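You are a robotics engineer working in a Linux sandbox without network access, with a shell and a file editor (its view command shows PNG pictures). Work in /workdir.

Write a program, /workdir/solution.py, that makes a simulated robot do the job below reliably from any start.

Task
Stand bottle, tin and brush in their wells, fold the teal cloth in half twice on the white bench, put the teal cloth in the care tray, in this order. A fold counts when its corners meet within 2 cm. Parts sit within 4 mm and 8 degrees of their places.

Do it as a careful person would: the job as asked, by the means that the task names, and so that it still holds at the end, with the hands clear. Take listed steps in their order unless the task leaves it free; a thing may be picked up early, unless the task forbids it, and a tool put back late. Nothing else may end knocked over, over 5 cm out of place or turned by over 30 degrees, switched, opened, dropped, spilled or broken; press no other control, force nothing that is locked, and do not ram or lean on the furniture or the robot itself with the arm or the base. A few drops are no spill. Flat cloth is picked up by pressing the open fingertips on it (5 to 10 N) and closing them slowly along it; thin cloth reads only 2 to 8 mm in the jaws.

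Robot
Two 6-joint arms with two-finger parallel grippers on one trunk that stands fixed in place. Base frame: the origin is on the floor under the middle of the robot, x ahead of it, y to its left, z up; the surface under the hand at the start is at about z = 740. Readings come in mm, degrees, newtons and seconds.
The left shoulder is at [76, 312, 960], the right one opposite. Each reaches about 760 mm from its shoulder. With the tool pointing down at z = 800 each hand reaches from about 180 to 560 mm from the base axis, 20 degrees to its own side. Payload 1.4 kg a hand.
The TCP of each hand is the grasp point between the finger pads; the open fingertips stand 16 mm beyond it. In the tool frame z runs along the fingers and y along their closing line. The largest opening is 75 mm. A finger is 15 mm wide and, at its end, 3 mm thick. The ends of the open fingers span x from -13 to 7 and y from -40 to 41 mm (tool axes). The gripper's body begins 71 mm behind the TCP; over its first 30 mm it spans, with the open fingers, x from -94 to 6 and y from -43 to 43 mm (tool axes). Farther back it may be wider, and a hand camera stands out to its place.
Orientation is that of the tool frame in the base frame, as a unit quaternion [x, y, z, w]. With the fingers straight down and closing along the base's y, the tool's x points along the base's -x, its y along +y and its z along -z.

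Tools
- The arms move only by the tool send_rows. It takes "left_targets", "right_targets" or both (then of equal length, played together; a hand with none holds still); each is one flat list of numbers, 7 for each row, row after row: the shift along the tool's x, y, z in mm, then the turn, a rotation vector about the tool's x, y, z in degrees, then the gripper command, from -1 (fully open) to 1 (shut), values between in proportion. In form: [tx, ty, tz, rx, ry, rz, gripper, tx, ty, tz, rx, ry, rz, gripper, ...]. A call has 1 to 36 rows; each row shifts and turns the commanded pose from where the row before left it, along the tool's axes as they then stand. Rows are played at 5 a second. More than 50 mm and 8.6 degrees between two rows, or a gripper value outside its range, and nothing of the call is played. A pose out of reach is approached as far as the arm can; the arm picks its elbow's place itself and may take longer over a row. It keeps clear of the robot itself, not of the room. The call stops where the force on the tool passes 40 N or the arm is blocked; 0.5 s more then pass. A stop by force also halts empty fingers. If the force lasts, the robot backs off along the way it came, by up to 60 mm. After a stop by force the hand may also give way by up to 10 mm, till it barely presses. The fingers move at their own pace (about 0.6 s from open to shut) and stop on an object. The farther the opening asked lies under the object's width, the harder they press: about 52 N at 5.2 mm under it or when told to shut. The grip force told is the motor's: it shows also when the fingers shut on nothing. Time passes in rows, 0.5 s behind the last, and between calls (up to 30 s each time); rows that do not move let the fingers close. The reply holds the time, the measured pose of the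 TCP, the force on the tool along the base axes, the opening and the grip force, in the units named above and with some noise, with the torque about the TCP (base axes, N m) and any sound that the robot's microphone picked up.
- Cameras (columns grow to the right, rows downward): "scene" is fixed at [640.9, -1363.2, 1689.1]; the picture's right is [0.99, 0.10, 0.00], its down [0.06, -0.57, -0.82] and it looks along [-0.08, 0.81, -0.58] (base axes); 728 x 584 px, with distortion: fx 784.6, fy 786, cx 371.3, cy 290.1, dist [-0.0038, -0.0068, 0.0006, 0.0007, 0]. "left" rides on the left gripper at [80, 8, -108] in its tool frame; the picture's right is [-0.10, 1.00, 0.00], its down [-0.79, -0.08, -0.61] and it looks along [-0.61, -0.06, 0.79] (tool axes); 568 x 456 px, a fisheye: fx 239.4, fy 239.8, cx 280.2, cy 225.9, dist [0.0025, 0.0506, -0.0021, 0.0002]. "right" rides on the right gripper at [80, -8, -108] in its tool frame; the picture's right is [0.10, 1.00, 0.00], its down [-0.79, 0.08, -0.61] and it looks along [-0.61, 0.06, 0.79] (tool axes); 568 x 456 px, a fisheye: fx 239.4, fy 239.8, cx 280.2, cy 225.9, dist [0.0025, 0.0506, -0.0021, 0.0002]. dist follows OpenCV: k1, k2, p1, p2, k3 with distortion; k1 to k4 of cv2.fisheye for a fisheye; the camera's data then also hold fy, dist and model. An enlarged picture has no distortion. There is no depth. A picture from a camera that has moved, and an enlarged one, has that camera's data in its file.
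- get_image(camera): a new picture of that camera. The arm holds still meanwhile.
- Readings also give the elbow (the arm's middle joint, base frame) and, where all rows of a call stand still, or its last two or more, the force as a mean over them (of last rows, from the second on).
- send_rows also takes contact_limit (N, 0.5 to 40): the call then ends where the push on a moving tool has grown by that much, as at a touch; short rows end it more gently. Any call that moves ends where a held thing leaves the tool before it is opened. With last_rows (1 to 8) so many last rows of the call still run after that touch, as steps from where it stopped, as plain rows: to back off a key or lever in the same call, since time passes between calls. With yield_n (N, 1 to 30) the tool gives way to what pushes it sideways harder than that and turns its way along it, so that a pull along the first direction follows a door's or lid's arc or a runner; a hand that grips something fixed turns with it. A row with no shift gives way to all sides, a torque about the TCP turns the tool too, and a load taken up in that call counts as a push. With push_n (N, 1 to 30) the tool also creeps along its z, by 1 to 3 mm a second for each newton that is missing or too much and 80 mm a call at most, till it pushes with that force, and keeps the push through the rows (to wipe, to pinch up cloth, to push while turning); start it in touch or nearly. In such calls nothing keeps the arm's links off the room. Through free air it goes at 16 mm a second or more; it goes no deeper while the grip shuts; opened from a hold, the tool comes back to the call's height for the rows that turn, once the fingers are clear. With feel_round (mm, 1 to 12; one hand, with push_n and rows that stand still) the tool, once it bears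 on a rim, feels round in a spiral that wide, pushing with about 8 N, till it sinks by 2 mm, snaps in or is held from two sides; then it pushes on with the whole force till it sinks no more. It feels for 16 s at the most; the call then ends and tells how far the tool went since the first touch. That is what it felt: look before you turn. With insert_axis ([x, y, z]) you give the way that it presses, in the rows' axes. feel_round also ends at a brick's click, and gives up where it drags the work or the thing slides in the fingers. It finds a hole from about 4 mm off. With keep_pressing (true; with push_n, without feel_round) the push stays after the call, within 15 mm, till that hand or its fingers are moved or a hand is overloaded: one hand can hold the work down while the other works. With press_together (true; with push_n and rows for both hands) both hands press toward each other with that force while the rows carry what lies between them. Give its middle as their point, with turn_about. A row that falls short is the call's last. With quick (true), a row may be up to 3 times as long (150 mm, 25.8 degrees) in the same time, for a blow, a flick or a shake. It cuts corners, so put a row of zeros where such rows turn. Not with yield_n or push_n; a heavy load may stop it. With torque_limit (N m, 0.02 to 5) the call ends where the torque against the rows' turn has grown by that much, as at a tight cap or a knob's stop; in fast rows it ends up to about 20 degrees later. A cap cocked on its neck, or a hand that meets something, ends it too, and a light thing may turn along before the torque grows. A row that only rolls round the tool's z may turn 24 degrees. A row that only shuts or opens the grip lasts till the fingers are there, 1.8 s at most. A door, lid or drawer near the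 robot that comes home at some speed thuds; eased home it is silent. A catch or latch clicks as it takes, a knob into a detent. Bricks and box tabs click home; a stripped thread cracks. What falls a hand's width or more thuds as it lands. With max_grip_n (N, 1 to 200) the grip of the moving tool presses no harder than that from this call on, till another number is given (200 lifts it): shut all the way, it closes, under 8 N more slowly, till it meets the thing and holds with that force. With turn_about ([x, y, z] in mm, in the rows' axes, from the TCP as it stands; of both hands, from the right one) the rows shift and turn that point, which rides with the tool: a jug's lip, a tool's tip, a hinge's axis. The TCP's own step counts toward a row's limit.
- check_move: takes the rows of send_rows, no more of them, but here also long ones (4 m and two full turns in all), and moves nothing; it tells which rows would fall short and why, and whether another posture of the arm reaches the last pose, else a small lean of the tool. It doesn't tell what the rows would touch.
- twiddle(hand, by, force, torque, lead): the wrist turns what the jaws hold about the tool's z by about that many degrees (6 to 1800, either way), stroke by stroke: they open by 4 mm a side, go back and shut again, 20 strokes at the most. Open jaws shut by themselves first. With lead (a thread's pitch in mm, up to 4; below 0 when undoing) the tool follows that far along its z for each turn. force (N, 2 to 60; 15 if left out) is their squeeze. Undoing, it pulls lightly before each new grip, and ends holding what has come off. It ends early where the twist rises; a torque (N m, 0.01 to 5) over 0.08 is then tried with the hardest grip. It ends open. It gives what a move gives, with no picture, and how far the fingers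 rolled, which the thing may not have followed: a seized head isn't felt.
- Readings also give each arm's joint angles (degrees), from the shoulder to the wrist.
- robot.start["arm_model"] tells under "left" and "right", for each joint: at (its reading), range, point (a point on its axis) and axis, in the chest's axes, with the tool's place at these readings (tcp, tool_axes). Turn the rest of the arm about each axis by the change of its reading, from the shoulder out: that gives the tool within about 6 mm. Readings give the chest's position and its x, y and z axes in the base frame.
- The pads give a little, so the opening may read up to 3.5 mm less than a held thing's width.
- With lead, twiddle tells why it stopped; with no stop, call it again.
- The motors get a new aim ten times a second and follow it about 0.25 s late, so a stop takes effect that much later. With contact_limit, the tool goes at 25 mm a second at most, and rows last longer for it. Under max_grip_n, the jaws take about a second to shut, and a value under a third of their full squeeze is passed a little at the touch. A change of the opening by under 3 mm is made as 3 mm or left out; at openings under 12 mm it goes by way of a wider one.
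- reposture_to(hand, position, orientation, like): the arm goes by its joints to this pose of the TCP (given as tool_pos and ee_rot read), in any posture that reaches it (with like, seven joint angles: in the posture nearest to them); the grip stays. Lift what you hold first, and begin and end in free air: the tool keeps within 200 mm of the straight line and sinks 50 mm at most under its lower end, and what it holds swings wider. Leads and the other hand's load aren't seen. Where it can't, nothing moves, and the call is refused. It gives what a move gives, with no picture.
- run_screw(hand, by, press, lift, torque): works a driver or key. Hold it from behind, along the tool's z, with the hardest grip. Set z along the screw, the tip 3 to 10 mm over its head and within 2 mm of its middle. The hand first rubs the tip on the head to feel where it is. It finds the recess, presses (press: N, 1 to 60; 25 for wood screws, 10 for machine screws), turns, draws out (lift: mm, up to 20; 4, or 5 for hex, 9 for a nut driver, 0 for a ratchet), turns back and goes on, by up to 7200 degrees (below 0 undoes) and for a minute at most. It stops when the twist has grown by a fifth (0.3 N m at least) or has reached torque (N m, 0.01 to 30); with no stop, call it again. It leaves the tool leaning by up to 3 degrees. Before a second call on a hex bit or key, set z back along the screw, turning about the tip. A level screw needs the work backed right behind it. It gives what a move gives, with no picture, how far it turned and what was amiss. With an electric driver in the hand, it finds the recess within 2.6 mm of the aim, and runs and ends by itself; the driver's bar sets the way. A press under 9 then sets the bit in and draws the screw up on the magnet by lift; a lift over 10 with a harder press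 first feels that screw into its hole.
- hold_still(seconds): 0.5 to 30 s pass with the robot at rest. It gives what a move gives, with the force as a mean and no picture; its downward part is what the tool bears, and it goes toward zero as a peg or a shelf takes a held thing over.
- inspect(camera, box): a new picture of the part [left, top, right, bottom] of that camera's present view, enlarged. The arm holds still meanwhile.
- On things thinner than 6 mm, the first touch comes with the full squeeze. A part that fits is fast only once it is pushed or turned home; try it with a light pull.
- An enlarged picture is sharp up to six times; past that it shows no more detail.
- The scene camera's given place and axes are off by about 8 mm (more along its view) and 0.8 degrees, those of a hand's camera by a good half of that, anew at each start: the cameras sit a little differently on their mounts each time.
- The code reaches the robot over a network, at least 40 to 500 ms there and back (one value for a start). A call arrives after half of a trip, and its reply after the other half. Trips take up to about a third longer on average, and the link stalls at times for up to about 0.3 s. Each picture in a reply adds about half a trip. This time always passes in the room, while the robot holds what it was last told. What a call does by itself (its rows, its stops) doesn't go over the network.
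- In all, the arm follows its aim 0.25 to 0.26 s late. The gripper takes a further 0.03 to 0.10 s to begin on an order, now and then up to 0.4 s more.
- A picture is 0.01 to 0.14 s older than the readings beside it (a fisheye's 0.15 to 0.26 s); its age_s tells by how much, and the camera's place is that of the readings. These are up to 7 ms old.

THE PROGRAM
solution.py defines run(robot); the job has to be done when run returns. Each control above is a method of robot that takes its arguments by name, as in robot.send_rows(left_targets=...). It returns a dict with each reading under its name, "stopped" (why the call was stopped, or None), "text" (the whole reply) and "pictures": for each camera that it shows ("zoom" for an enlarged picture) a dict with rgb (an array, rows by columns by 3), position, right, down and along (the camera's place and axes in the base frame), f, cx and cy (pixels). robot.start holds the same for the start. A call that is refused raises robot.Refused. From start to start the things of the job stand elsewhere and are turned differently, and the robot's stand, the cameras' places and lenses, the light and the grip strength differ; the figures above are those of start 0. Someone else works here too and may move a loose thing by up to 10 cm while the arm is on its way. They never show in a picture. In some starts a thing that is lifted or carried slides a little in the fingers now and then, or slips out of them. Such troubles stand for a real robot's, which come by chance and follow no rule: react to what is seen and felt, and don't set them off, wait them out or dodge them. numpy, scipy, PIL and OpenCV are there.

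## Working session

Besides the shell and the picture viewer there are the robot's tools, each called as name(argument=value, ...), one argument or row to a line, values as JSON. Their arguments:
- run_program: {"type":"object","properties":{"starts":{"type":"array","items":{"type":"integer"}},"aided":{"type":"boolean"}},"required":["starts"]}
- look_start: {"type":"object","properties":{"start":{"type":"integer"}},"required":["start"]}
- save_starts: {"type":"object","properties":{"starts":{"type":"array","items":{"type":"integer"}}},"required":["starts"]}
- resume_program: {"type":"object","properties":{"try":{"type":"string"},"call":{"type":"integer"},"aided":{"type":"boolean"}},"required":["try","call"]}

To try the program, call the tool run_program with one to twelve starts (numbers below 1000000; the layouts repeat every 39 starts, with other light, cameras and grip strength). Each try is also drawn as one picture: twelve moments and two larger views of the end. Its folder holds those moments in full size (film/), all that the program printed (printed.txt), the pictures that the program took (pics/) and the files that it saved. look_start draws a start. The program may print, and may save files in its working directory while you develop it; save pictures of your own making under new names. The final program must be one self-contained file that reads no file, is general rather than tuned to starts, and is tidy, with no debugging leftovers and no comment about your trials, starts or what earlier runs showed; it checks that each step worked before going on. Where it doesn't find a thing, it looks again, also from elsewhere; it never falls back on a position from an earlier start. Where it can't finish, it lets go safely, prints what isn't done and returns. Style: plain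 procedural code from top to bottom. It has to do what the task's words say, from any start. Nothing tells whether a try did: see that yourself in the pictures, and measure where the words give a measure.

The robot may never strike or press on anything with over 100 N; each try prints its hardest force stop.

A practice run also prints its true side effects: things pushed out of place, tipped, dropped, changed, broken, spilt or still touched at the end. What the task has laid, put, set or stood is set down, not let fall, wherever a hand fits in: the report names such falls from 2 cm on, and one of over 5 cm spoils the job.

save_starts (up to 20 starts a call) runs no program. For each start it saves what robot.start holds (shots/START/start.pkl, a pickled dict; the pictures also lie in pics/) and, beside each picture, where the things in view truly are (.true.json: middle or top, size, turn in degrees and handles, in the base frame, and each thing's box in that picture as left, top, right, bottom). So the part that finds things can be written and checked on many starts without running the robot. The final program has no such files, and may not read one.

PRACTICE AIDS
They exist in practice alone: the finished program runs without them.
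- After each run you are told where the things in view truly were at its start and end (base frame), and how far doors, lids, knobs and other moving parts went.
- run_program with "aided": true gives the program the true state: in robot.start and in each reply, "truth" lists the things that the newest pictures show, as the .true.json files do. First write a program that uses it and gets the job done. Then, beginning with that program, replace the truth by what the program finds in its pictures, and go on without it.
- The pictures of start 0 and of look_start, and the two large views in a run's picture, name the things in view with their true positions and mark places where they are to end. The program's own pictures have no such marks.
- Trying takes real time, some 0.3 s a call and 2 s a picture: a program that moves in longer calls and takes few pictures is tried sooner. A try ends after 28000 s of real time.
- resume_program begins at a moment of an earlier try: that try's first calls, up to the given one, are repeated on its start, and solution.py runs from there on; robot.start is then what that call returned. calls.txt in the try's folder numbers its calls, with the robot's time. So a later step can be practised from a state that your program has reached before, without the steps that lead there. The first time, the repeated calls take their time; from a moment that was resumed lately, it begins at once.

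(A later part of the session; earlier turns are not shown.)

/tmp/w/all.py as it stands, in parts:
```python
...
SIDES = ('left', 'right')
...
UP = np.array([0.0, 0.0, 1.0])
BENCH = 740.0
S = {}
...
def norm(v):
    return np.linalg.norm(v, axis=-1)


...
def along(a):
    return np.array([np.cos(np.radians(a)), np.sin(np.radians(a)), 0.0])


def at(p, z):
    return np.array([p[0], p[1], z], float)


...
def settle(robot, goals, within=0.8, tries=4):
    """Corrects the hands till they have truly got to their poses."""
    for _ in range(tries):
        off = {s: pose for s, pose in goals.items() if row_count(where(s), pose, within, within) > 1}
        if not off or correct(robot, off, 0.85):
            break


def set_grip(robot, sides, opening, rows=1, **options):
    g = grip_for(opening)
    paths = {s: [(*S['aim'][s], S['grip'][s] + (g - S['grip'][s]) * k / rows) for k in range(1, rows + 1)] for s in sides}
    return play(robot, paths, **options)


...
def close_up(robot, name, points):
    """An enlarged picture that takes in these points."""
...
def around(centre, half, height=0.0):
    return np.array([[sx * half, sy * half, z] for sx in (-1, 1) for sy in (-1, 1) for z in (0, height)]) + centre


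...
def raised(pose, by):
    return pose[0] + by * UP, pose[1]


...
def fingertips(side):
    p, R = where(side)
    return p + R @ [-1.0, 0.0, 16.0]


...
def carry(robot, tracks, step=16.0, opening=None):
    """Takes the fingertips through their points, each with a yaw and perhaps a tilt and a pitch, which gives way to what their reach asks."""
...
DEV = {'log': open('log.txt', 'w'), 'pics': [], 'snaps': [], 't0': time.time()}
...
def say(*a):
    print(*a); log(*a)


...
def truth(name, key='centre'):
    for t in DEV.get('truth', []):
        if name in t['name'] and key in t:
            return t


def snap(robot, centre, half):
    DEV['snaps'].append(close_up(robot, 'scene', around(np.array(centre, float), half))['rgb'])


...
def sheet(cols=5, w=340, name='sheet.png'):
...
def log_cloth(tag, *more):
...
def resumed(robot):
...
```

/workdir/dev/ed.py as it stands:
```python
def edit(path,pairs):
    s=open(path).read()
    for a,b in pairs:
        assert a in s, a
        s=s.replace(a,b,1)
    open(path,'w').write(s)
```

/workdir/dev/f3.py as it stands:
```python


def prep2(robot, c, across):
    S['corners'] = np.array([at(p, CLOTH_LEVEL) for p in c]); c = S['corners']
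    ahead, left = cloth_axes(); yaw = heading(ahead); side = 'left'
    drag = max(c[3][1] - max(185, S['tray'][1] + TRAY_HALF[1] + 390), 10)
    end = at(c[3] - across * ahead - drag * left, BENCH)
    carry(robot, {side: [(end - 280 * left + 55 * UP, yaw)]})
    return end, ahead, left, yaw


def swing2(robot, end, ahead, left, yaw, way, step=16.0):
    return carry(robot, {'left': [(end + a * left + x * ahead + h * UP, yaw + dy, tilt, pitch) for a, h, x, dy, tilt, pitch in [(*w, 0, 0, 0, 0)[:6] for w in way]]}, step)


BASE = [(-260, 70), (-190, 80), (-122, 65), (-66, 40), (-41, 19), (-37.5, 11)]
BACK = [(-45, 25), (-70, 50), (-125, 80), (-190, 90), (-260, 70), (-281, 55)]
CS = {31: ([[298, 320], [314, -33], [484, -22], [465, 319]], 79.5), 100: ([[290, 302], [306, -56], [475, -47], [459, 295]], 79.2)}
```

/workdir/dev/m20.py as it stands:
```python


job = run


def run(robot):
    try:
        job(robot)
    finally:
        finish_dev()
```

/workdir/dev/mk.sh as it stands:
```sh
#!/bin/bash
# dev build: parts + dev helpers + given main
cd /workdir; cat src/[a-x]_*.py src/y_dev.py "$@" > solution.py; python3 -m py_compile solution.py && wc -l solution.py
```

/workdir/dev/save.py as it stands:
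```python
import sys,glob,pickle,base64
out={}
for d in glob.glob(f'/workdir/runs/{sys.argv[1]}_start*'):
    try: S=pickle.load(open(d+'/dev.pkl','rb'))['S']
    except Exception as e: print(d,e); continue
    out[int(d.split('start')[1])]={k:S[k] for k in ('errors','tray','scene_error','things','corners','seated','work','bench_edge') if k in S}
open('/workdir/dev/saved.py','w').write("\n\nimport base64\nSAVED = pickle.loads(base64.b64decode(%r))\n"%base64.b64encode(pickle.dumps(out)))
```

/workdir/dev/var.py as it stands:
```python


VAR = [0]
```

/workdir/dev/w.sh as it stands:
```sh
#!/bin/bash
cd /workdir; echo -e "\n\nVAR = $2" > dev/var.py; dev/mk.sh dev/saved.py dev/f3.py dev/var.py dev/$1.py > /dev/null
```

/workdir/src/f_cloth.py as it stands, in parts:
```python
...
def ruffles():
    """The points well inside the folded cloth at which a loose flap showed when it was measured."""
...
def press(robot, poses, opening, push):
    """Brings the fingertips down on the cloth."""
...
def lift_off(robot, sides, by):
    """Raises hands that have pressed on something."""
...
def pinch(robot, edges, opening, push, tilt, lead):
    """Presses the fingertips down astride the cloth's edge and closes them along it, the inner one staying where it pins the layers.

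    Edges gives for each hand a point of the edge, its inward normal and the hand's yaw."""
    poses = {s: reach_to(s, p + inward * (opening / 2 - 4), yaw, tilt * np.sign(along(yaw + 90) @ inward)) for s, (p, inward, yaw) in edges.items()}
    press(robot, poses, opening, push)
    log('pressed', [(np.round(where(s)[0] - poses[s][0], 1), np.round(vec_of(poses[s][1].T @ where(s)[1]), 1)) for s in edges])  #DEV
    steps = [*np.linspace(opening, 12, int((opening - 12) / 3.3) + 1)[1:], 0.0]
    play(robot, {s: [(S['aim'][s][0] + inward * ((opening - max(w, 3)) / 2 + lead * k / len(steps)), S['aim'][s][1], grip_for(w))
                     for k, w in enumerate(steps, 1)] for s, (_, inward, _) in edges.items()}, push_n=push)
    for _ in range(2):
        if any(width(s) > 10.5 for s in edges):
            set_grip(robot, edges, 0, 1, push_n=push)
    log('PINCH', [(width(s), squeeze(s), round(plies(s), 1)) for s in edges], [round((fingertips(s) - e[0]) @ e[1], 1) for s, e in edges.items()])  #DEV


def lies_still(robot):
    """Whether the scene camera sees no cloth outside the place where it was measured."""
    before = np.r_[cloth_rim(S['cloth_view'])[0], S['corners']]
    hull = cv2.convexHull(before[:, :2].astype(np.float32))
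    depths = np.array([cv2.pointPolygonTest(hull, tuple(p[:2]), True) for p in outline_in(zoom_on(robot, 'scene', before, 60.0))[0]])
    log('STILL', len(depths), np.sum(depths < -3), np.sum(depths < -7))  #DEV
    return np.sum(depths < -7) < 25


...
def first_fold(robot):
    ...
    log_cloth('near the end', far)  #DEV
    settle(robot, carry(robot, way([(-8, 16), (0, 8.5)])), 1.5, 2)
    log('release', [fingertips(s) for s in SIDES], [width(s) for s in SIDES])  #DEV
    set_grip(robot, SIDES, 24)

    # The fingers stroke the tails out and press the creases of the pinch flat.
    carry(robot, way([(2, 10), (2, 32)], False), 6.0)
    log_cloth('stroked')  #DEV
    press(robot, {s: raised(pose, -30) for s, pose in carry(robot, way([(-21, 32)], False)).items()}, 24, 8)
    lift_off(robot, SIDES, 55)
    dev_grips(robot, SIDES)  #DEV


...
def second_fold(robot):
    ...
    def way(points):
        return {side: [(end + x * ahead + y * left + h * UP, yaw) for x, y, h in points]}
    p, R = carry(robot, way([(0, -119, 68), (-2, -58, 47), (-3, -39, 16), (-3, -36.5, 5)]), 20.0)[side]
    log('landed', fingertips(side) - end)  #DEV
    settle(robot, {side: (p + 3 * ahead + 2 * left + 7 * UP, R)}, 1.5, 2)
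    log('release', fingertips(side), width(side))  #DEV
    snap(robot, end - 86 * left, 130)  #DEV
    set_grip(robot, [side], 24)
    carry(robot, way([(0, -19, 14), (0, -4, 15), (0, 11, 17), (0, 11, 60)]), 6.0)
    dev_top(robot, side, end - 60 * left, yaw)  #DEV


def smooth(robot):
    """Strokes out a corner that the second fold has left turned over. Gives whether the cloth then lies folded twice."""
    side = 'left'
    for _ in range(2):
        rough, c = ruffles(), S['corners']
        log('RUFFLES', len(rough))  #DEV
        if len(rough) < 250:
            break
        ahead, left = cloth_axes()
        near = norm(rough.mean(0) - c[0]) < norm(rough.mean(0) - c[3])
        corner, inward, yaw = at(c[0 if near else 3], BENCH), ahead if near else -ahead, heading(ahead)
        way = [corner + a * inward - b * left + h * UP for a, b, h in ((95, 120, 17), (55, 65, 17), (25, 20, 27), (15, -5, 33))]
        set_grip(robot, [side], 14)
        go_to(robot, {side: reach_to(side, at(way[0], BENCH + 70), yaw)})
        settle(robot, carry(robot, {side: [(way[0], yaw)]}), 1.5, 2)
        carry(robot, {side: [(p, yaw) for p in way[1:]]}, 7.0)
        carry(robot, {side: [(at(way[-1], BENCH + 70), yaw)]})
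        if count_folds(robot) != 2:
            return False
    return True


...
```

View /workdir/dev/l1.png

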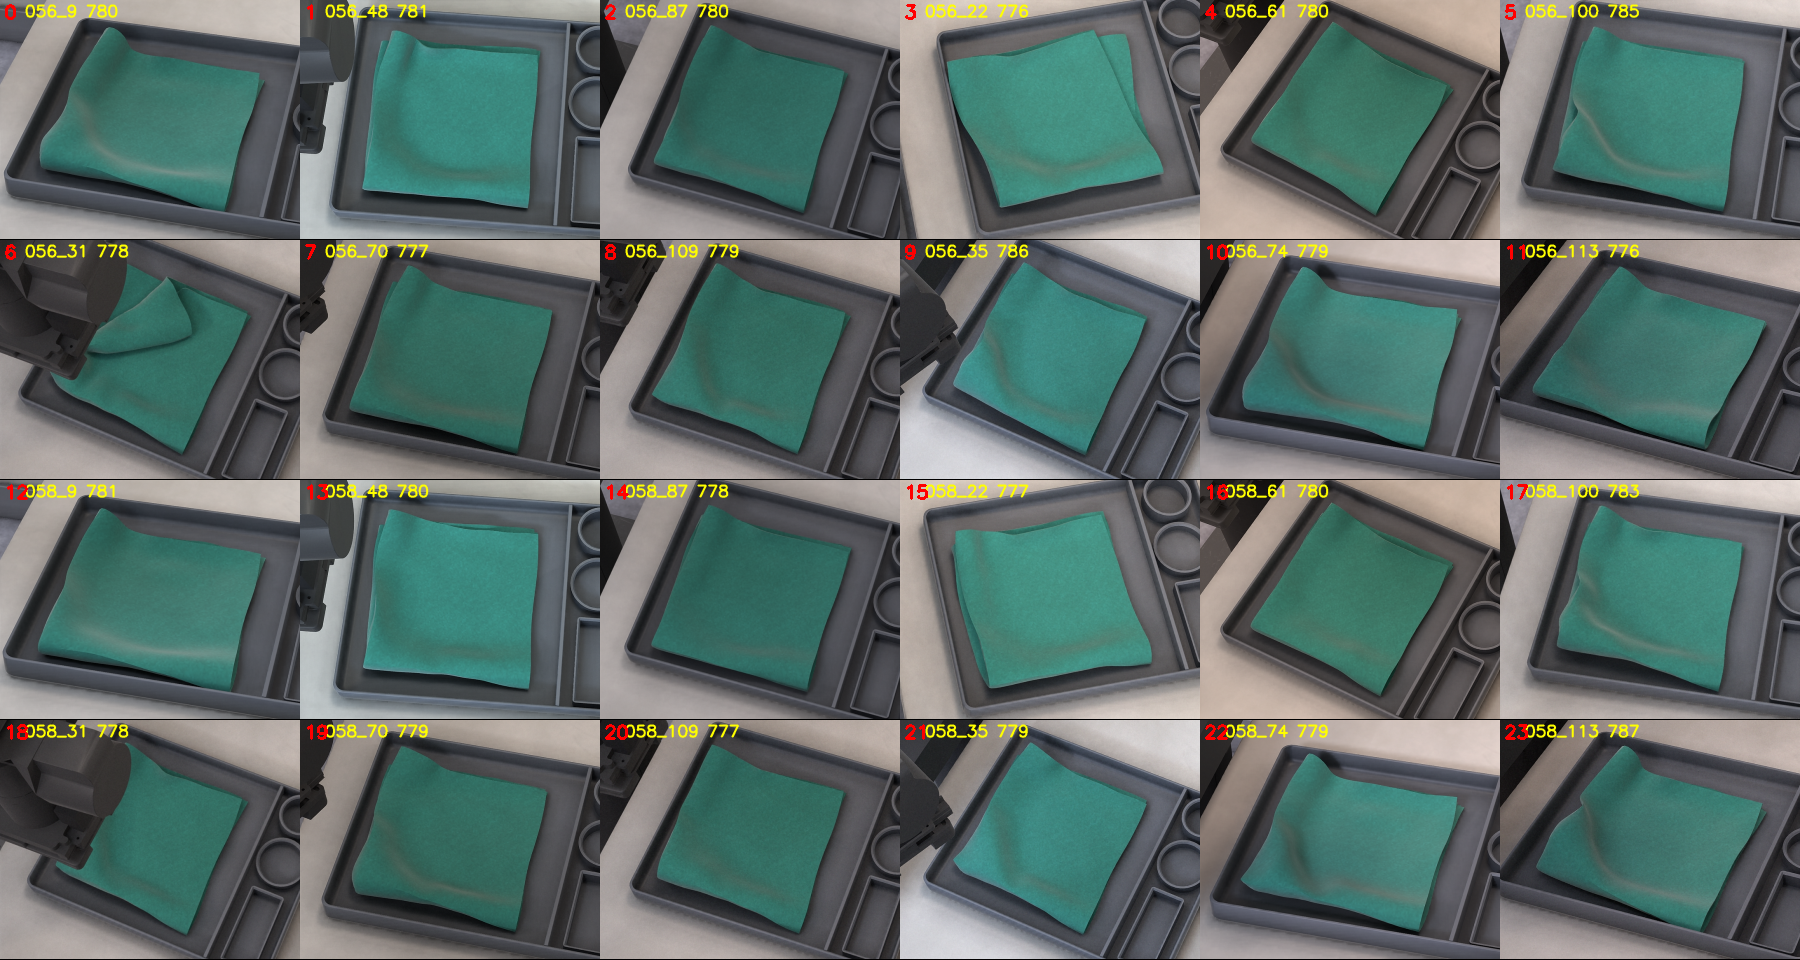

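View /workdir/dev/last.png

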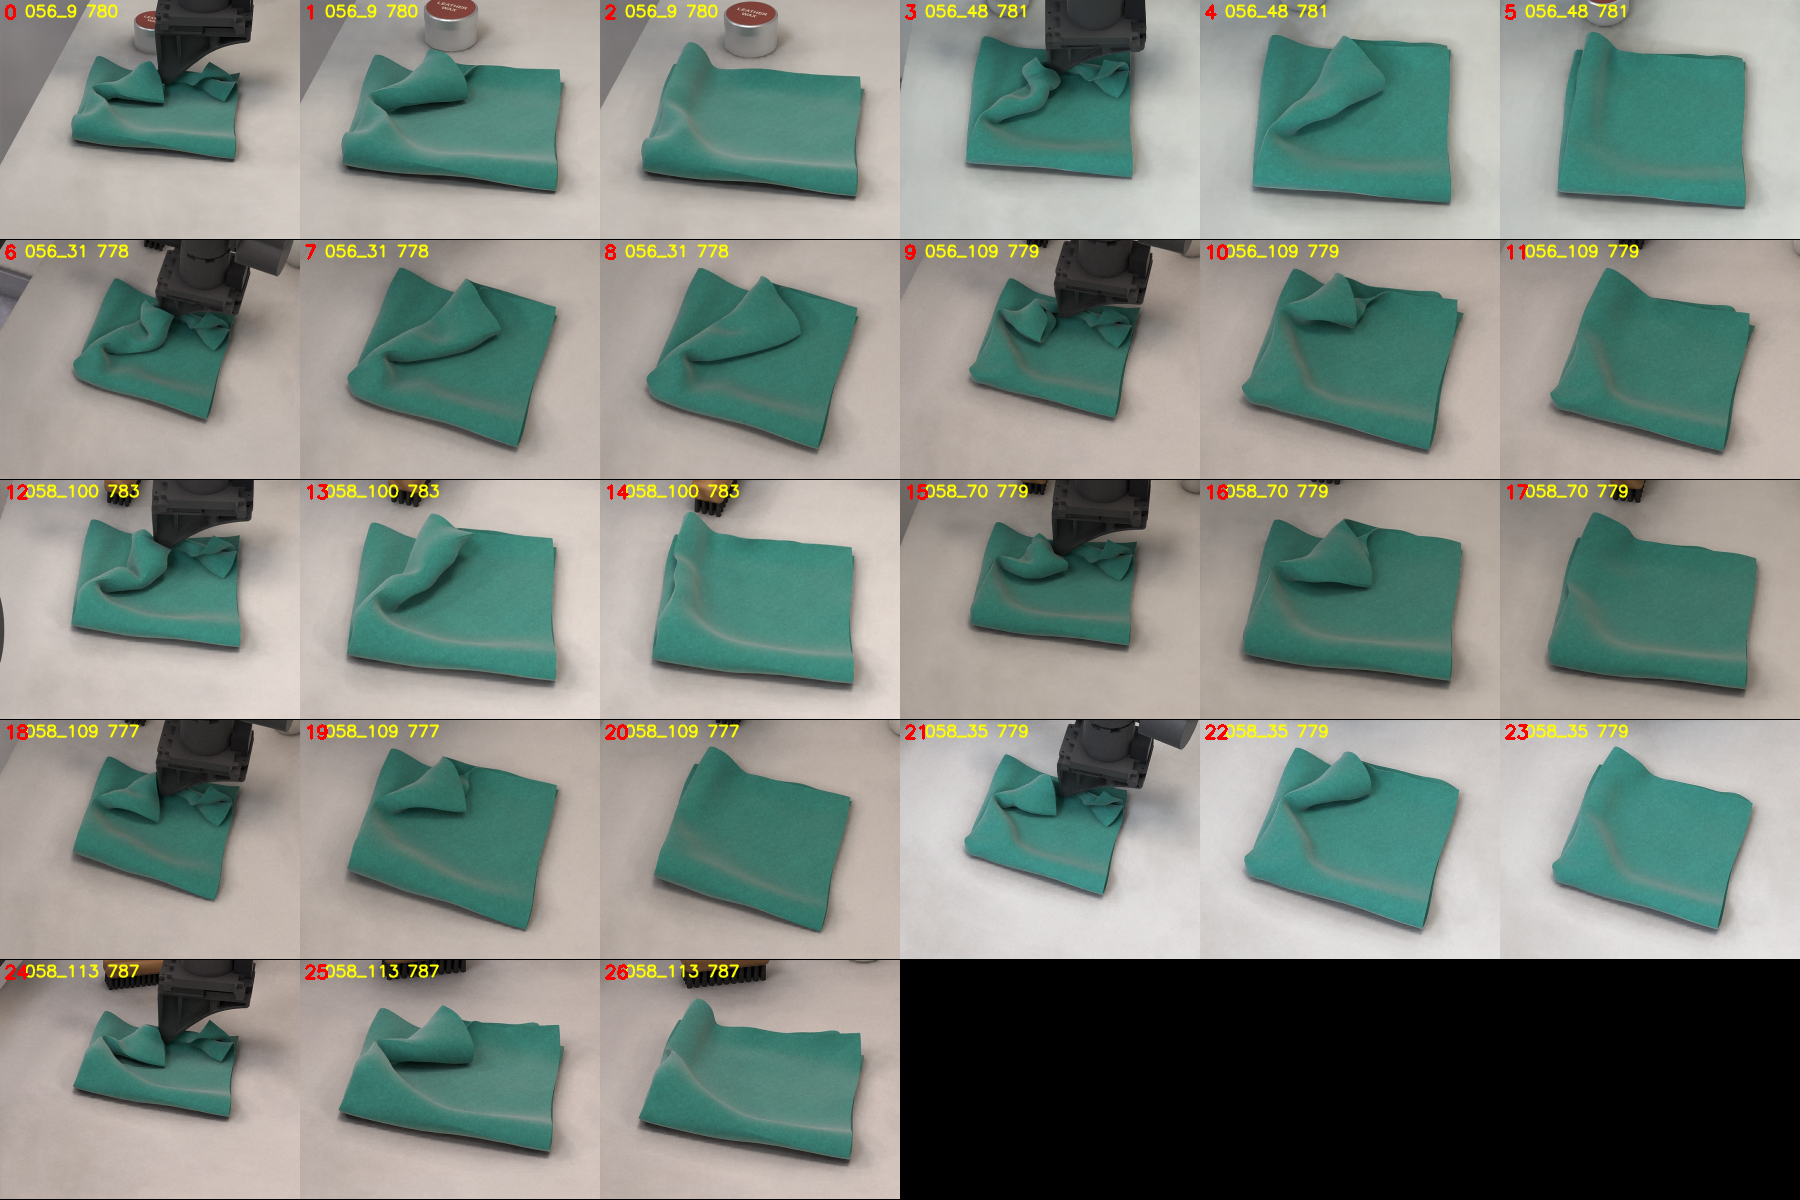

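```bash
cd /workdir && grep -n -B6 -A12 "^RUFFLES 1513" runs/056_start31/log.txt | cut -c1-200;  grep -n -A22 "^landed" runs/058_start113/log.txt | cut -c1-200; grep -n -A22 "^landed" runs/058_start74/log.txt | cut -c1-200
```

```text
177-  #109 picture scene 
178-  #110 picture scene zoom
179-measured 1 [[300, 308], [311, 142], [483, 151], [464, 318]] [165.9 172.8 168.2 164.8]
180-   TRUE [[470, 308, 742], [462, 318, 742], [467, 310, 753], [463, 311, 741]] top 777.0 open 0.26 d03 7 d12 14 d01 12 d23 13 d02 11 d13 7
181-  #111 picture scene zoom
182-find_tray 0 [ 398.9 -187.    -0.3] 90 200
183:RUFFLES 1513
184-  #112 t174.6 l n1 p[ 321.5  298.4 1007.1] d[ 0.9 -1.2  5.1] dR[ 0.6 -0.7 -0.3] F[2.2 0.3 0.6] w14.0 g0.2  
185-  #113 t177.3 l n9 p[379.5 190.8 833.5] d[ 1.9 -1.   7.6] dR[ 0.4 -0.9 -0.3] F[ 1.1 -0.2  1.8] w14.0 g0.1  
186-  #114 t179.1 l n4 p[379.2 190.9 777.4] d[ 1.5 -0.9  4.4] dR[ 0.1 -0.8 -0.4] F[-0.7  0.   1.5] w14.0 g0.1  
187-  #115 t180.2 l n1 p[377.2 192.4 773.2] d[0.7 0.  4. ] dR[ 0.6 -0.4 -0.5] F[-3.1  0.6  0.1] w14.0 g0.0  
188-  #116 t185.6 l n22 p[452.4 323.2 795.2] d[4.2 0.9 6.2] dR[ 0.8 -1.1  0. ] F[-3.4 -0.8 -0.5] w14.0 g0.1  
189-  #117 t187.2 l n3 p[448.7 325.3 825.1] d[ 0.4  2.9 -0.9] dR[ 0.4  0.1 -0. ] F[-1.6 -0.1 -1.9] w14.0 g0.0  
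190-  #118 t190.2 l n10 p[ 297.   410.6 1003. ] d[1.3 0.7 3. ] dR[ 0.3 -0.3  0. ] F[5.3 1.4 2.6] w14.0 g0.0  
191-  #118 t190.2 r n10 p[ 320.3 -298.9  999.5] d[ 0.3  1.1 -0.5] dR[0.4 0.5 0. ] F[-1.1  0.8 -1.1] w23.8 g0.0  
192-  #119 picture scene 
193-  #120 picture scene zoom
194-measured 1 [[299, 308], [311, 142], [484, 151], [464, 318]] [165.7 172.7 168.1 165.3]
195-   TRUE [[470, 308, 741], [463, 318, 742], [467, 310, 753], [463, 311, 741]] top 772.0 open 0.26 d03 7 d12 14 d01 11 d23 13 d02 12 d13 7
193:landed [  8.6 -34.   12.7]
194-  #120 t157.3 l n1 p[385.6 239.2 767.7] d[7.1 3.1 7.1] dR[ 0.4 -1.3 -0.2] F[ 2.3 -0.5 -0.8] w4.5 g52.9  
195-release [386.7 239.4 751.7] 4.5
196-  #121 picture scene zoom
197-  #122 t158.7 l n1 p[386.3 237.8 767.1] d[7.8 1.7 6.5] dR[ 0.2 -1.4 -0.5] F[-0.2 -1.3  1. ] w24.5 g0.1  
198-  #123 t163.1 l n18 p[382.6 285.  816.7] d[3.8 1.3 0.6] dR[ 0.2 -0.5 -0.2] F[-4.  -0.4 -1.7] w24.5 g0.2  
199-  #124 t164.4 l n1 p[383.7 284.9 818.1] d[5.  1.2 2. ] dR[ 0.  -0.8 -0.1] F[ 1.6 -0.3 -1.3] w75.0 g0.1  
200-  #125 t166.3 l n6 p[381.3 214.6 866.9] d[3.4 2.4 0.9] dR[-0.2 -0.6 -0.2] F[-1.3  1.  -3.1] w75.0 g0.0  
201-  #126 t167.2 l n1 p[381.8 214.7 866.5] d[3.9 2.5 0.5] dR[-0.3 -0.7 -0.2] F[-0.3  1.2 -1.1] w75.0 g0.1  
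202-  #127 picture left 
203-  #128 t169.7 l n7 p[ 325.   302.3 1002.9] d[4.9 2.3 2.7] dR[ 0.1 -0.8 -0.1] F[ 4.3 -0.7  3.3] w75.0 g0.1  
204-  #128 t169.7 r n7 p[ 231.8 -379.4 1001.6] d[-0.5  0.9  1.5] dR[-0.1 -0.2  0. ] F[1.  1.4 1.6] w23.6 g0.2  
205-  #129 picture scene 
206-  #130 picture scene zoom
207-measured 1 [[294, 279], [311, 114], [485, 132], [452, 316]] [165.4 174.2 187.7 162.6]
208-   TRUE [[465, 282, 742], [445, 287, 743], [459, 278, 766], [459, 287, 741]] top 782.0 open 0.26 d03 8 d12 28 d01 21 d23 27 d02 25 d13 14
209-  #131 t172.0 r n4 p[ 248.5 -301.2 1001.2] d[-1.5 -1.1  1.2] dR[ 0.4 -0.2 -0.1] F[-1.6 -1.2 -1.3] w23.6 g0.0  
210-  #132 picture scene zoom
211-find_tray 0 [ 353.6 -226.9   -0.2] 100 200
212-RUFFLES 537
213-  #133 t173.7 l n1 p[ 324.8  301.8 1002.7] d[3.3 1.1 1.8] dR[ 0.1 -0.4 -0.1] F[1.5 0.7 0.4] w14.4 g0.0  
214-  #134 t176.4 l n10 p[409.2 175.3 833.6] d[3.8 0.2 7.6] dR[-0.2 -0.7 -0.4] F[-1.   0.3  1. ] w14.4 g0.1  
215-  #135 t178.0 l n4 p[408.9 175.5 777.7] d[3.5 0.4 4.6] dR[-0.2 -0.7 -0.4] F[ 0.2 -0.1  0.8] w14.4 g0.0  
194:landed [  6.5 -33.5  14.2]
195-  #120 t142.3 l n1 p[393.  243.  768.6] d[5.2 3.1 9.3] dR[ 1.2 -1.  -0.2] F[1.2 0.7 0.5] w4.3 g52.8  
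196-release [394.  243.2 752.6] 4.3
197-  #121 picture scene zoom
198-  #122 t143.3 l n1 p[391.9 243.3 764.8] d[4.1 3.4 5.5] dR[ 0.9 -0.6 -0.2] F[-1.4 -0.6  1.3] w24.6 g0.2  
199-  #123 t147.5 l n18 p[388.9 289.4 818.3] d[2.1 1.5 2.2] dR[ 0.5 -0.2  0.4] F[-0.8 -0.8 -1.7] w24.6 g0.1  
200-  #124 t148.7 l n1 p[389.4 289.7 819.6] d[2.6 1.8 3.5] dR[ 0.5 -0.5  0. ] F[-0.2 -0.1  0.7] w74.9 g0.1  
201-  #125 t150.4 l n6 p[387.3 218.  866.8] d[1.9 1.8 0.8] dR[ 0.4 -0.3 -0.1] F[-4.   1.6 -1.8] w74.9 g0.0  
202-  #126 t151.2 l n1 p[387.8 218.2 866.8] d[2.4 2.  0.8] dR[ 0.3 -0.3 -0.1] F[-0.8  0.7 -0.4] w74.9 g0.2  
203-  #127 picture left 
204-  #128 t153.3 l n7 p[ 324.6  299.5 1003.1] d[ 4.5 -0.4  3. ] dR[ 0.7 -0.4  0.2] F[ 4.4 -0.2  2.3] w74.9 g0.0  
205-  #128 t153.3 r n7 p[ 231.3 -220.3 1001.9] d[-0.9 -0.6  1.9] dR[ 0.3 -0.3  0.1] F[-2.3 -2.  -2.5] w24.2 g0.2  
206-  #129 picture scene 
207-  #130 picture scene zoom
208-measured 2 [[315, 298], [310, 121], [483, 133], [457, 310]] [176.6 173.6 178.6 142.6]
209-   TRUE [[466, 284, 742], [458, 292, 742], [461, 282, 760], [462, 288, 741]] top 789.0 open 0.27 d03 6 d12 21 d01 11 d23 20 d02 19 d13 6
210-  #131 t154.6 r n2 p[ 293.5 -190.9  999.9] d[-2.2 -0.8 -0.1] dR[ 0.3 -0.4  0.2] F[-4.7 -2.  -3.7] w24.2 g0.1  
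211-  #132 picture scene zoom
212-find_tray 0 [ 341.6 -221.2   -0. ] 91 200
213-RUFFLES 169
214-STOW pitch 0 0.0 [397.4 127.8 741.5]
215-  #133 t156.1 r n1 p[ 294.8 -190.8  999.7] d[-0.2 -0.5 -0.3] dR[ 0.1 -0.2 -0.1] F[-1.7 -1.4 -2.4] w74.9 g0.1  
216-  #134 t158.1 l n7 p[ 207.   423.5 1004.1] d[1.4 1.4 4. ] dR[ 0.4 -0.4 -0.2] F[3.3 4.1 3.1] w74.9 g0.0  
```

```bash
cd /workdir && python3 dev/save.py 058 && cat > dev/m36.py <<'E'


def run(robot):
    n = resumed(robot)
    c3 = np.array({113: [459, 287, 740.0], 74: [462, 288, 740.0]}[n])
    ahead, left = along(3), along(93)
    def look(tag):
        carry(robot, {'left': [(at(fingertips('left'), 800), 0), (c3 + [-60, 20, 70], 0)]})
        set_grip(robot, ['left'], 75)
        DEV['snaps'].append(close_up(robot, 'left', around(c3 + [-15, -10, 10], 45))['rgb'])
        carry(robot, {'left': [(c3 + [-130, 60, 90], 0)]})
        snap(robot, c3 + [-20, -20, 10], 45)
        c = np.array(truth('cloth')['own_corners']); say(tag, S['last']['t'], c[0] - c[3], c[1] - c[3], c[2] - c[3], c[3])
    try:
        look('start')
        for opening, way in VAR:
            set_grip(robot, ['left'], opening)
            pts = [(c3 + x * ahead + y * left + h * UP, 3) for x, y, h in way]
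            settle(robot, carry(robot, {'left': [(at(pts[0][0], 800), 3), (at(pts[0][0], 778), 3)]}), 1.5, 2)
            for p in pts: settle(robot, carry(robot, {'left': [p]}, 5.0), 1.5, 1)
            say('tips', fingertips('left') - c3)
            look(way)
    finally:
        sheet(6, 300)
E
dev/w.sh m36 "[(14,[(-55,-25,9)]),(14,[(-40,-20,7)]),(14,[(-25,-18,15),(-45,-18,9)]),(14,[(-20,-18,6)])]"
```

```text
(no output)
```

resume_program(
  try="058_start113",
  call=123,
  aided=true,
)

```text
start 113: the program ran to its end; ended at 229 s after 51 calls; force stops 0; side effects: none; picture: runs/059_start113/film.png
truly, at the start (base frame, mm): polish bottle middle [411.0, 470.0, 797.0], turned -111.0 degrees; wax tin middle [302.0, 489.0, 756.0], turned 40.0 degrees; upholstery brush middle [300.0, 381.0, 758.0], turned 31.0 degrees; teal cloth middle [395.0, 98.0, 741.0], its own corners [[220.0, 277.0, 741.0], [220.0, -66.0, 741.0], [561.0, -74.0, 741.0], [562.0, 270.0, 741.0]], 100% lying open; white bench top [495.0, 85.0, 740.0], turned -90.0 degrees; care tray top [311.0, -225.0, 744.0], turned -90.0 degrees; care tray middle [345.0, -225.0, 752.0], turned -90.0 degrees
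truly, at the end (base frame, mm): polish bottle middle [411.0, 470.0, 797.0], turned -111.0 degrees; wax tin middle [302.0, 489.0, 756.0], turned 40.0 degrees; upholstery brush middle [300.0, 381.0, 758.0], turned 31.0 degrees; teal cloth middle [382.0, 201.0, 747.0], its own corners [[455.0, 286.0, 741.0], [442.0, 292.0, 743.0], [448.0, 288.0, 746.0], [448.0, 291.0, 741.0]], 26% lying open; white bench top [495.0, 85.0, 740.0], turned -90.0 degrees; care tray top [311.0, -225.0, 744.0], turned -90.0 degrees; care tray middle [345.0, -225.0, 752.0], turned -90.0 degrees
start 169.2 [ 6. -5.  1.] [-14.   0.   2.] [ 0. -9. 25.] [448. 291. 741.]
tips [-53.4 -28.2   8.6]
[(-55, -25, 9)] 183.0 [ 6. -5.  1.] [-14.   0.   2.] [ 0. -9. 25.] [448. 291. 741.]
tips [-39.  -21.9   7.5]
[(-40, -20, 7)] 197.2 [ 6. -5.  2.] [-14.   0.   2.] [-1. -7. 21.] [448. 291. 741.]
tips [-44.2 -19.8   9.5]
[(-25, -18, 15), (-45, -18, 9)] 214.1 [ 6. -5.  3.] [-14.   0.   2.] [-1. -5. 16.] [448. 291. 741.]
tips [-18.  -19.4   7.5]
[(-20, -18, 6)] 228.3 [ 7. -5.  0.] [-6.  1.  2.] [ 0. -3.  5.] [448. 291. 741.]
```

View /workdir/runs/059_start113/sheet.png

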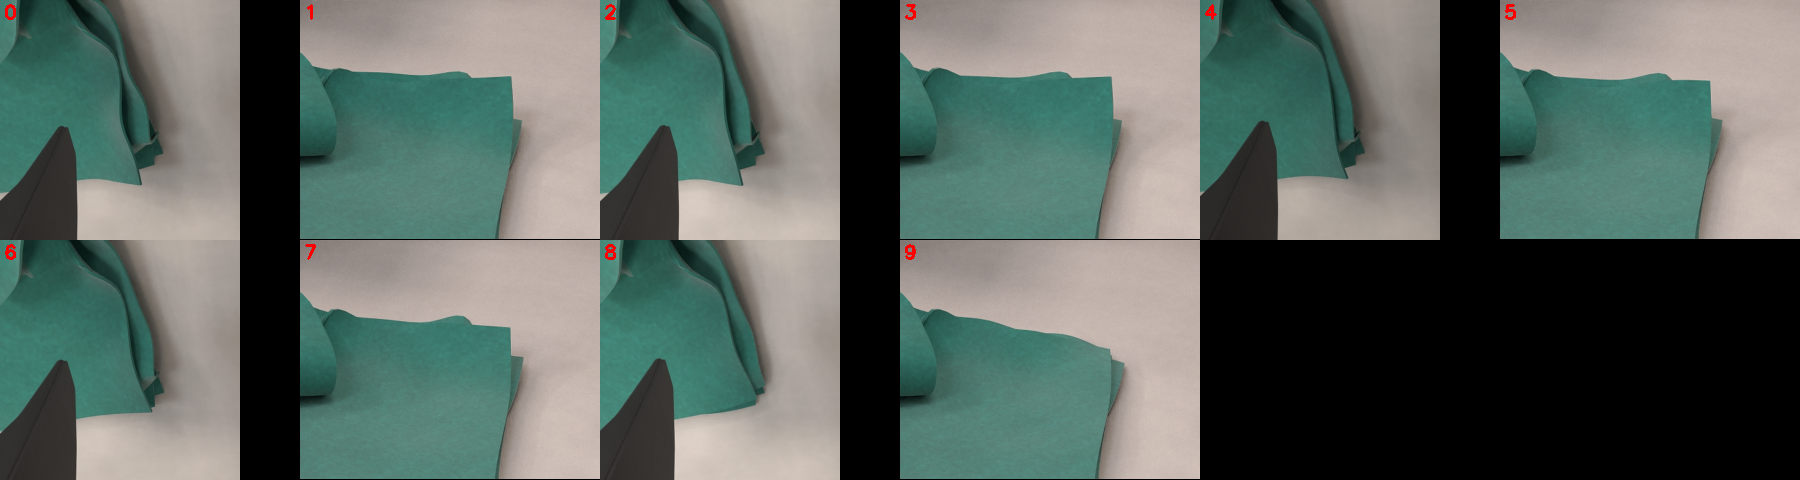

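```bash
cd /workdir && dev/w.sh m36 "[(24,[(-21,-22,5)])]"
```

```text
(no output)
```

resume_program(
  try="058_start113",
  call=123,
  aided=true,
)

```text
start 113: the program ran to its end; ended at 184 s after 18 calls; force stops 0; side effects: none; picture: runs/060_start113/film.png
truly, at the start (base frame, mm): polish bottle middle [411.0, 470.0, 797.0], turned -111.0 degrees; wax tin middle [302.0, 489.0, 756.0], turned 40.0 degrees; upholstery brush middle [300.0, 381.0, 758.0], turned 31.0 degrees; teal cloth middle [395.0, 98.0, 741.0], its own corners [[220.0, 277.0, 741.0], [220.0, -66.0, 741.0], [561.0, -74.0, 741.0], [562.0, 270.0, 741.0]], 100% lying open; white bench top [495.0, 85.0, 740.0], turned -90.0 degrees; care tray top [311.0, -225.0, 744.0], turned -90.0 degrees; care tray middle [345.0, -225.0, 752.0], turned -90.0 degrees
truly, at the end (base frame, mm): polish bottle middle [411.0, 470.0, 797.0], turned -111.0 degrees; wax tin middle [302.0, 489.0, 756.0], turned 40.0 degrees; upholstery brush middle [300.0, 381.0, 758.0], turned 31.0 degrees; teal cloth middle [382.0, 201.0, 747.0], its own corners [[455.0, 286.0, 742.0], [442.0, 292.0, 743.0], [449.0, 286.0, 748.0], [448.0, 291.0, 741.0]], 26% lying open; white bench top [495.0, 85.0, 740.0], turned -90.0 degrees; care tray top [311.0, -225.0, 744.0], turned -90.0 degrees; care tray middle [345.0, -225.0, 752.0], turned -90.0 degrees
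start 169.1 [ 6. -5.  1.] [-14.   0.   2.] [ 0. -9. 25.] [448. 291. 741.]
tips [-18.4 -23.7   6.8]
[(-21, -22, 5)] 183.4 [ 7. -5.  1.] [-6.  1.  2.] [ 1. -5.  7.] [448. 291. 741.]
```

resume_program(
  try="058_start74",
  call=123,
  aided=true,
)

```text
start 74: the program ran to its end; ended at 165 s after 18 calls; force stops 0; side effects: none; picture: runs/061_start74/film.png
truly, at the start (base frame, mm): polish bottle middle [411.0, 470.0, 797.0], turned -111.0 degrees; wax tin middle [302.0, 489.0, 756.0], turned 40.0 degrees; upholstery brush middle [300.0, 381.0, 758.0], turned 31.0 degrees; teal cloth middle [395.0, 98.0, 741.0], its own corners [[220.0, 277.0, 741.0], [220.0, -66.0, 741.0], [561.0, -74.0, 741.0], [562.0, 270.0, 741.0]], 100% lying open; white bench top [495.0, 85.0, 740.0], turned -90.0 degrees; care tray top [311.0, -225.0, 744.0], turned -90.0 degrees; care tray middle [345.0, -225.0, 752.0], turned -90.0 degrees
truly, at the end (base frame, mm): polish bottle middle [411.0, 470.0, 797.0], turned -111.0 degrees; wax tin middle [302.0, 489.0, 756.0], turned 40.0 degrees; upholstery brush middle [300.0, 381.0, 758.0], turned 31.0 degrees; teal cloth middle [393.0, 198.0, 747.0], its own corners [[469.0, 282.0, 742.0], [462.0, 291.0, 742.0], [465.0, 283.0, 752.0], [464.0, 286.0, 741.0]], 27% lying open; white bench top [495.0, 85.0, 740.0], turned -90.0 degrees; care tray top [311.0, -225.0, 744.0], turned -90.0 degrees; care tray middle [345.0, -225.0, 752.0], turned -90.0 degrees
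start 152.2 [ 4. -4.  1.] [-4.  4.  1.] [-1. -6. 19.] [465. 286. 741.]
tips [-17.6 -22.9   6.9]
[(-21, -22, 5)] 164.7 [ 5. -4.  1.] [-2.  5.  1.] [ 1. -3. 11.] [464. 286. 741.]
```

```bash
cd /workdir && python3 - <<'E'
import sys,re
sys.path.insert(0,'dev')
from ed import edit
edit('src/f_cloth.py',[
('''def lies_still(robot):''','''def pat(robot, tracks):
    """Takes the fingertips through their points and presses the cloth flat under the last ones."""
    poses = carry(robot, tracks)
    press(robot, {s: raised(pose, BENCH + 3 - tracks[s][-1][0][2]) for s, pose in poses.items()}, 24, 8)
    lift_off(robot, list(tracks), 55)


def lies_still(robot):'''),
("""    press(robot, {s: raised(pose, -30) for s, pose in carry(robot, way([(-21, 32)], False)).items()}, 24, 8)
    lift_off(robot, SIDES, 55)
""","""    pat(robot, way([(-21, 32)], False))
"""),
("""(0, 11, 17), (0, 11, 60)]), 6.0)
""","""(0, 11, 17), (0, 11, 50)]), 6.0)
    snap(robot, end - 86 * left, 130)  #DEV
    log_cloth('stroked2')  #DEV
    pat(robot, way([(across - 23, -20, 40)]))
"""),
("""    for _ in range(2):
        rough, c = ruffles(), S['corners']
""","""    for low in (17, 14, 12):
        rough, c = ruffles(), S['corners']
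"""),
("near = norm(rough.mean(0) - c[0]) < norm(rough.mean(0) - c[3])","near = (c[3] - rough.mean(0)) @ ahead > 55"),
("((95, 120, 17), (55, 65, 17), (25, 20, 27), (15, -5, 33))","((163 - 4 * low, 120, low), (89 - 2 * low, 65, low), (25, 20, 27), (15, -5, 33))"),
])
E
dev/mk.sh dev/m20.py; cat dev/a15.py | head -30
```

```text
2384 solution.py
import sys
exec(open('/workdir/dev/lib.py').read())
np.set_printoptions(precision=1)
ims=[]
for d in sorted(glob.glob('/workdir/runs/%s_*'%sys.argv[1])):
    cams,S0=load_run(d); seen=set()
    for i,c in enumerate(cams):
        if c.get('tag',[0])[0]=='well' and c['tag'][1] not in seen:
            name=c['tag'][1]; seen.add(name); h=[k for k in cams[:i] if k.get('tag',[0])[0]=='held'][-1]; H=BLOCKS[name][-1][4]/2
            tt=[k['truth']['care tray'] for k in cams[:i+1] if 'care tray' in k['truth']][-1]; tw=np.array(tt['centre'])+np.r_[WELLS[name][:2],-8]
            ew=c['tag'][2][0]-tw; ei=h['tag'][2][0]+H*h['tag'][2][1][:,2]-h['truth'][NAMES[name]]['centre']
            nxt=[k for k in cams[i:] if k.get('tag',[0])[0]=='free']
            fin=np.array(nxt[0]['truth'][NAMES[name]]['centre'])-tw-H*UP if nxt and NAMES[name] in nxt[0]['truth'] else None
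            print(d[-7:],name,'diff',ew-ei,'final',fin,'view',unit(c['tag'][2][0]-c['position']),'tilt',h['truth'][NAMES[name]]['tilt'])
            if name=='brush':
                S['tray']=S0['tray']; im=(255*(c['rgb']/255.)**0.6).astype(np.uint8); p=c['tag'][2]; hh,hy,hx,r=WELLS[name][2:]; rim,inw=rounded_box(hx,hy,r,2.5)
                for q in (0,1.7): dots(im,project(c,(rim+inw*q+(hh-4)*UP)@p[1].T+p[0]),(255,255,0),.8)
                ims+=[im,nxt[0]['rgb']]
show(ims[:12],4,480)
```

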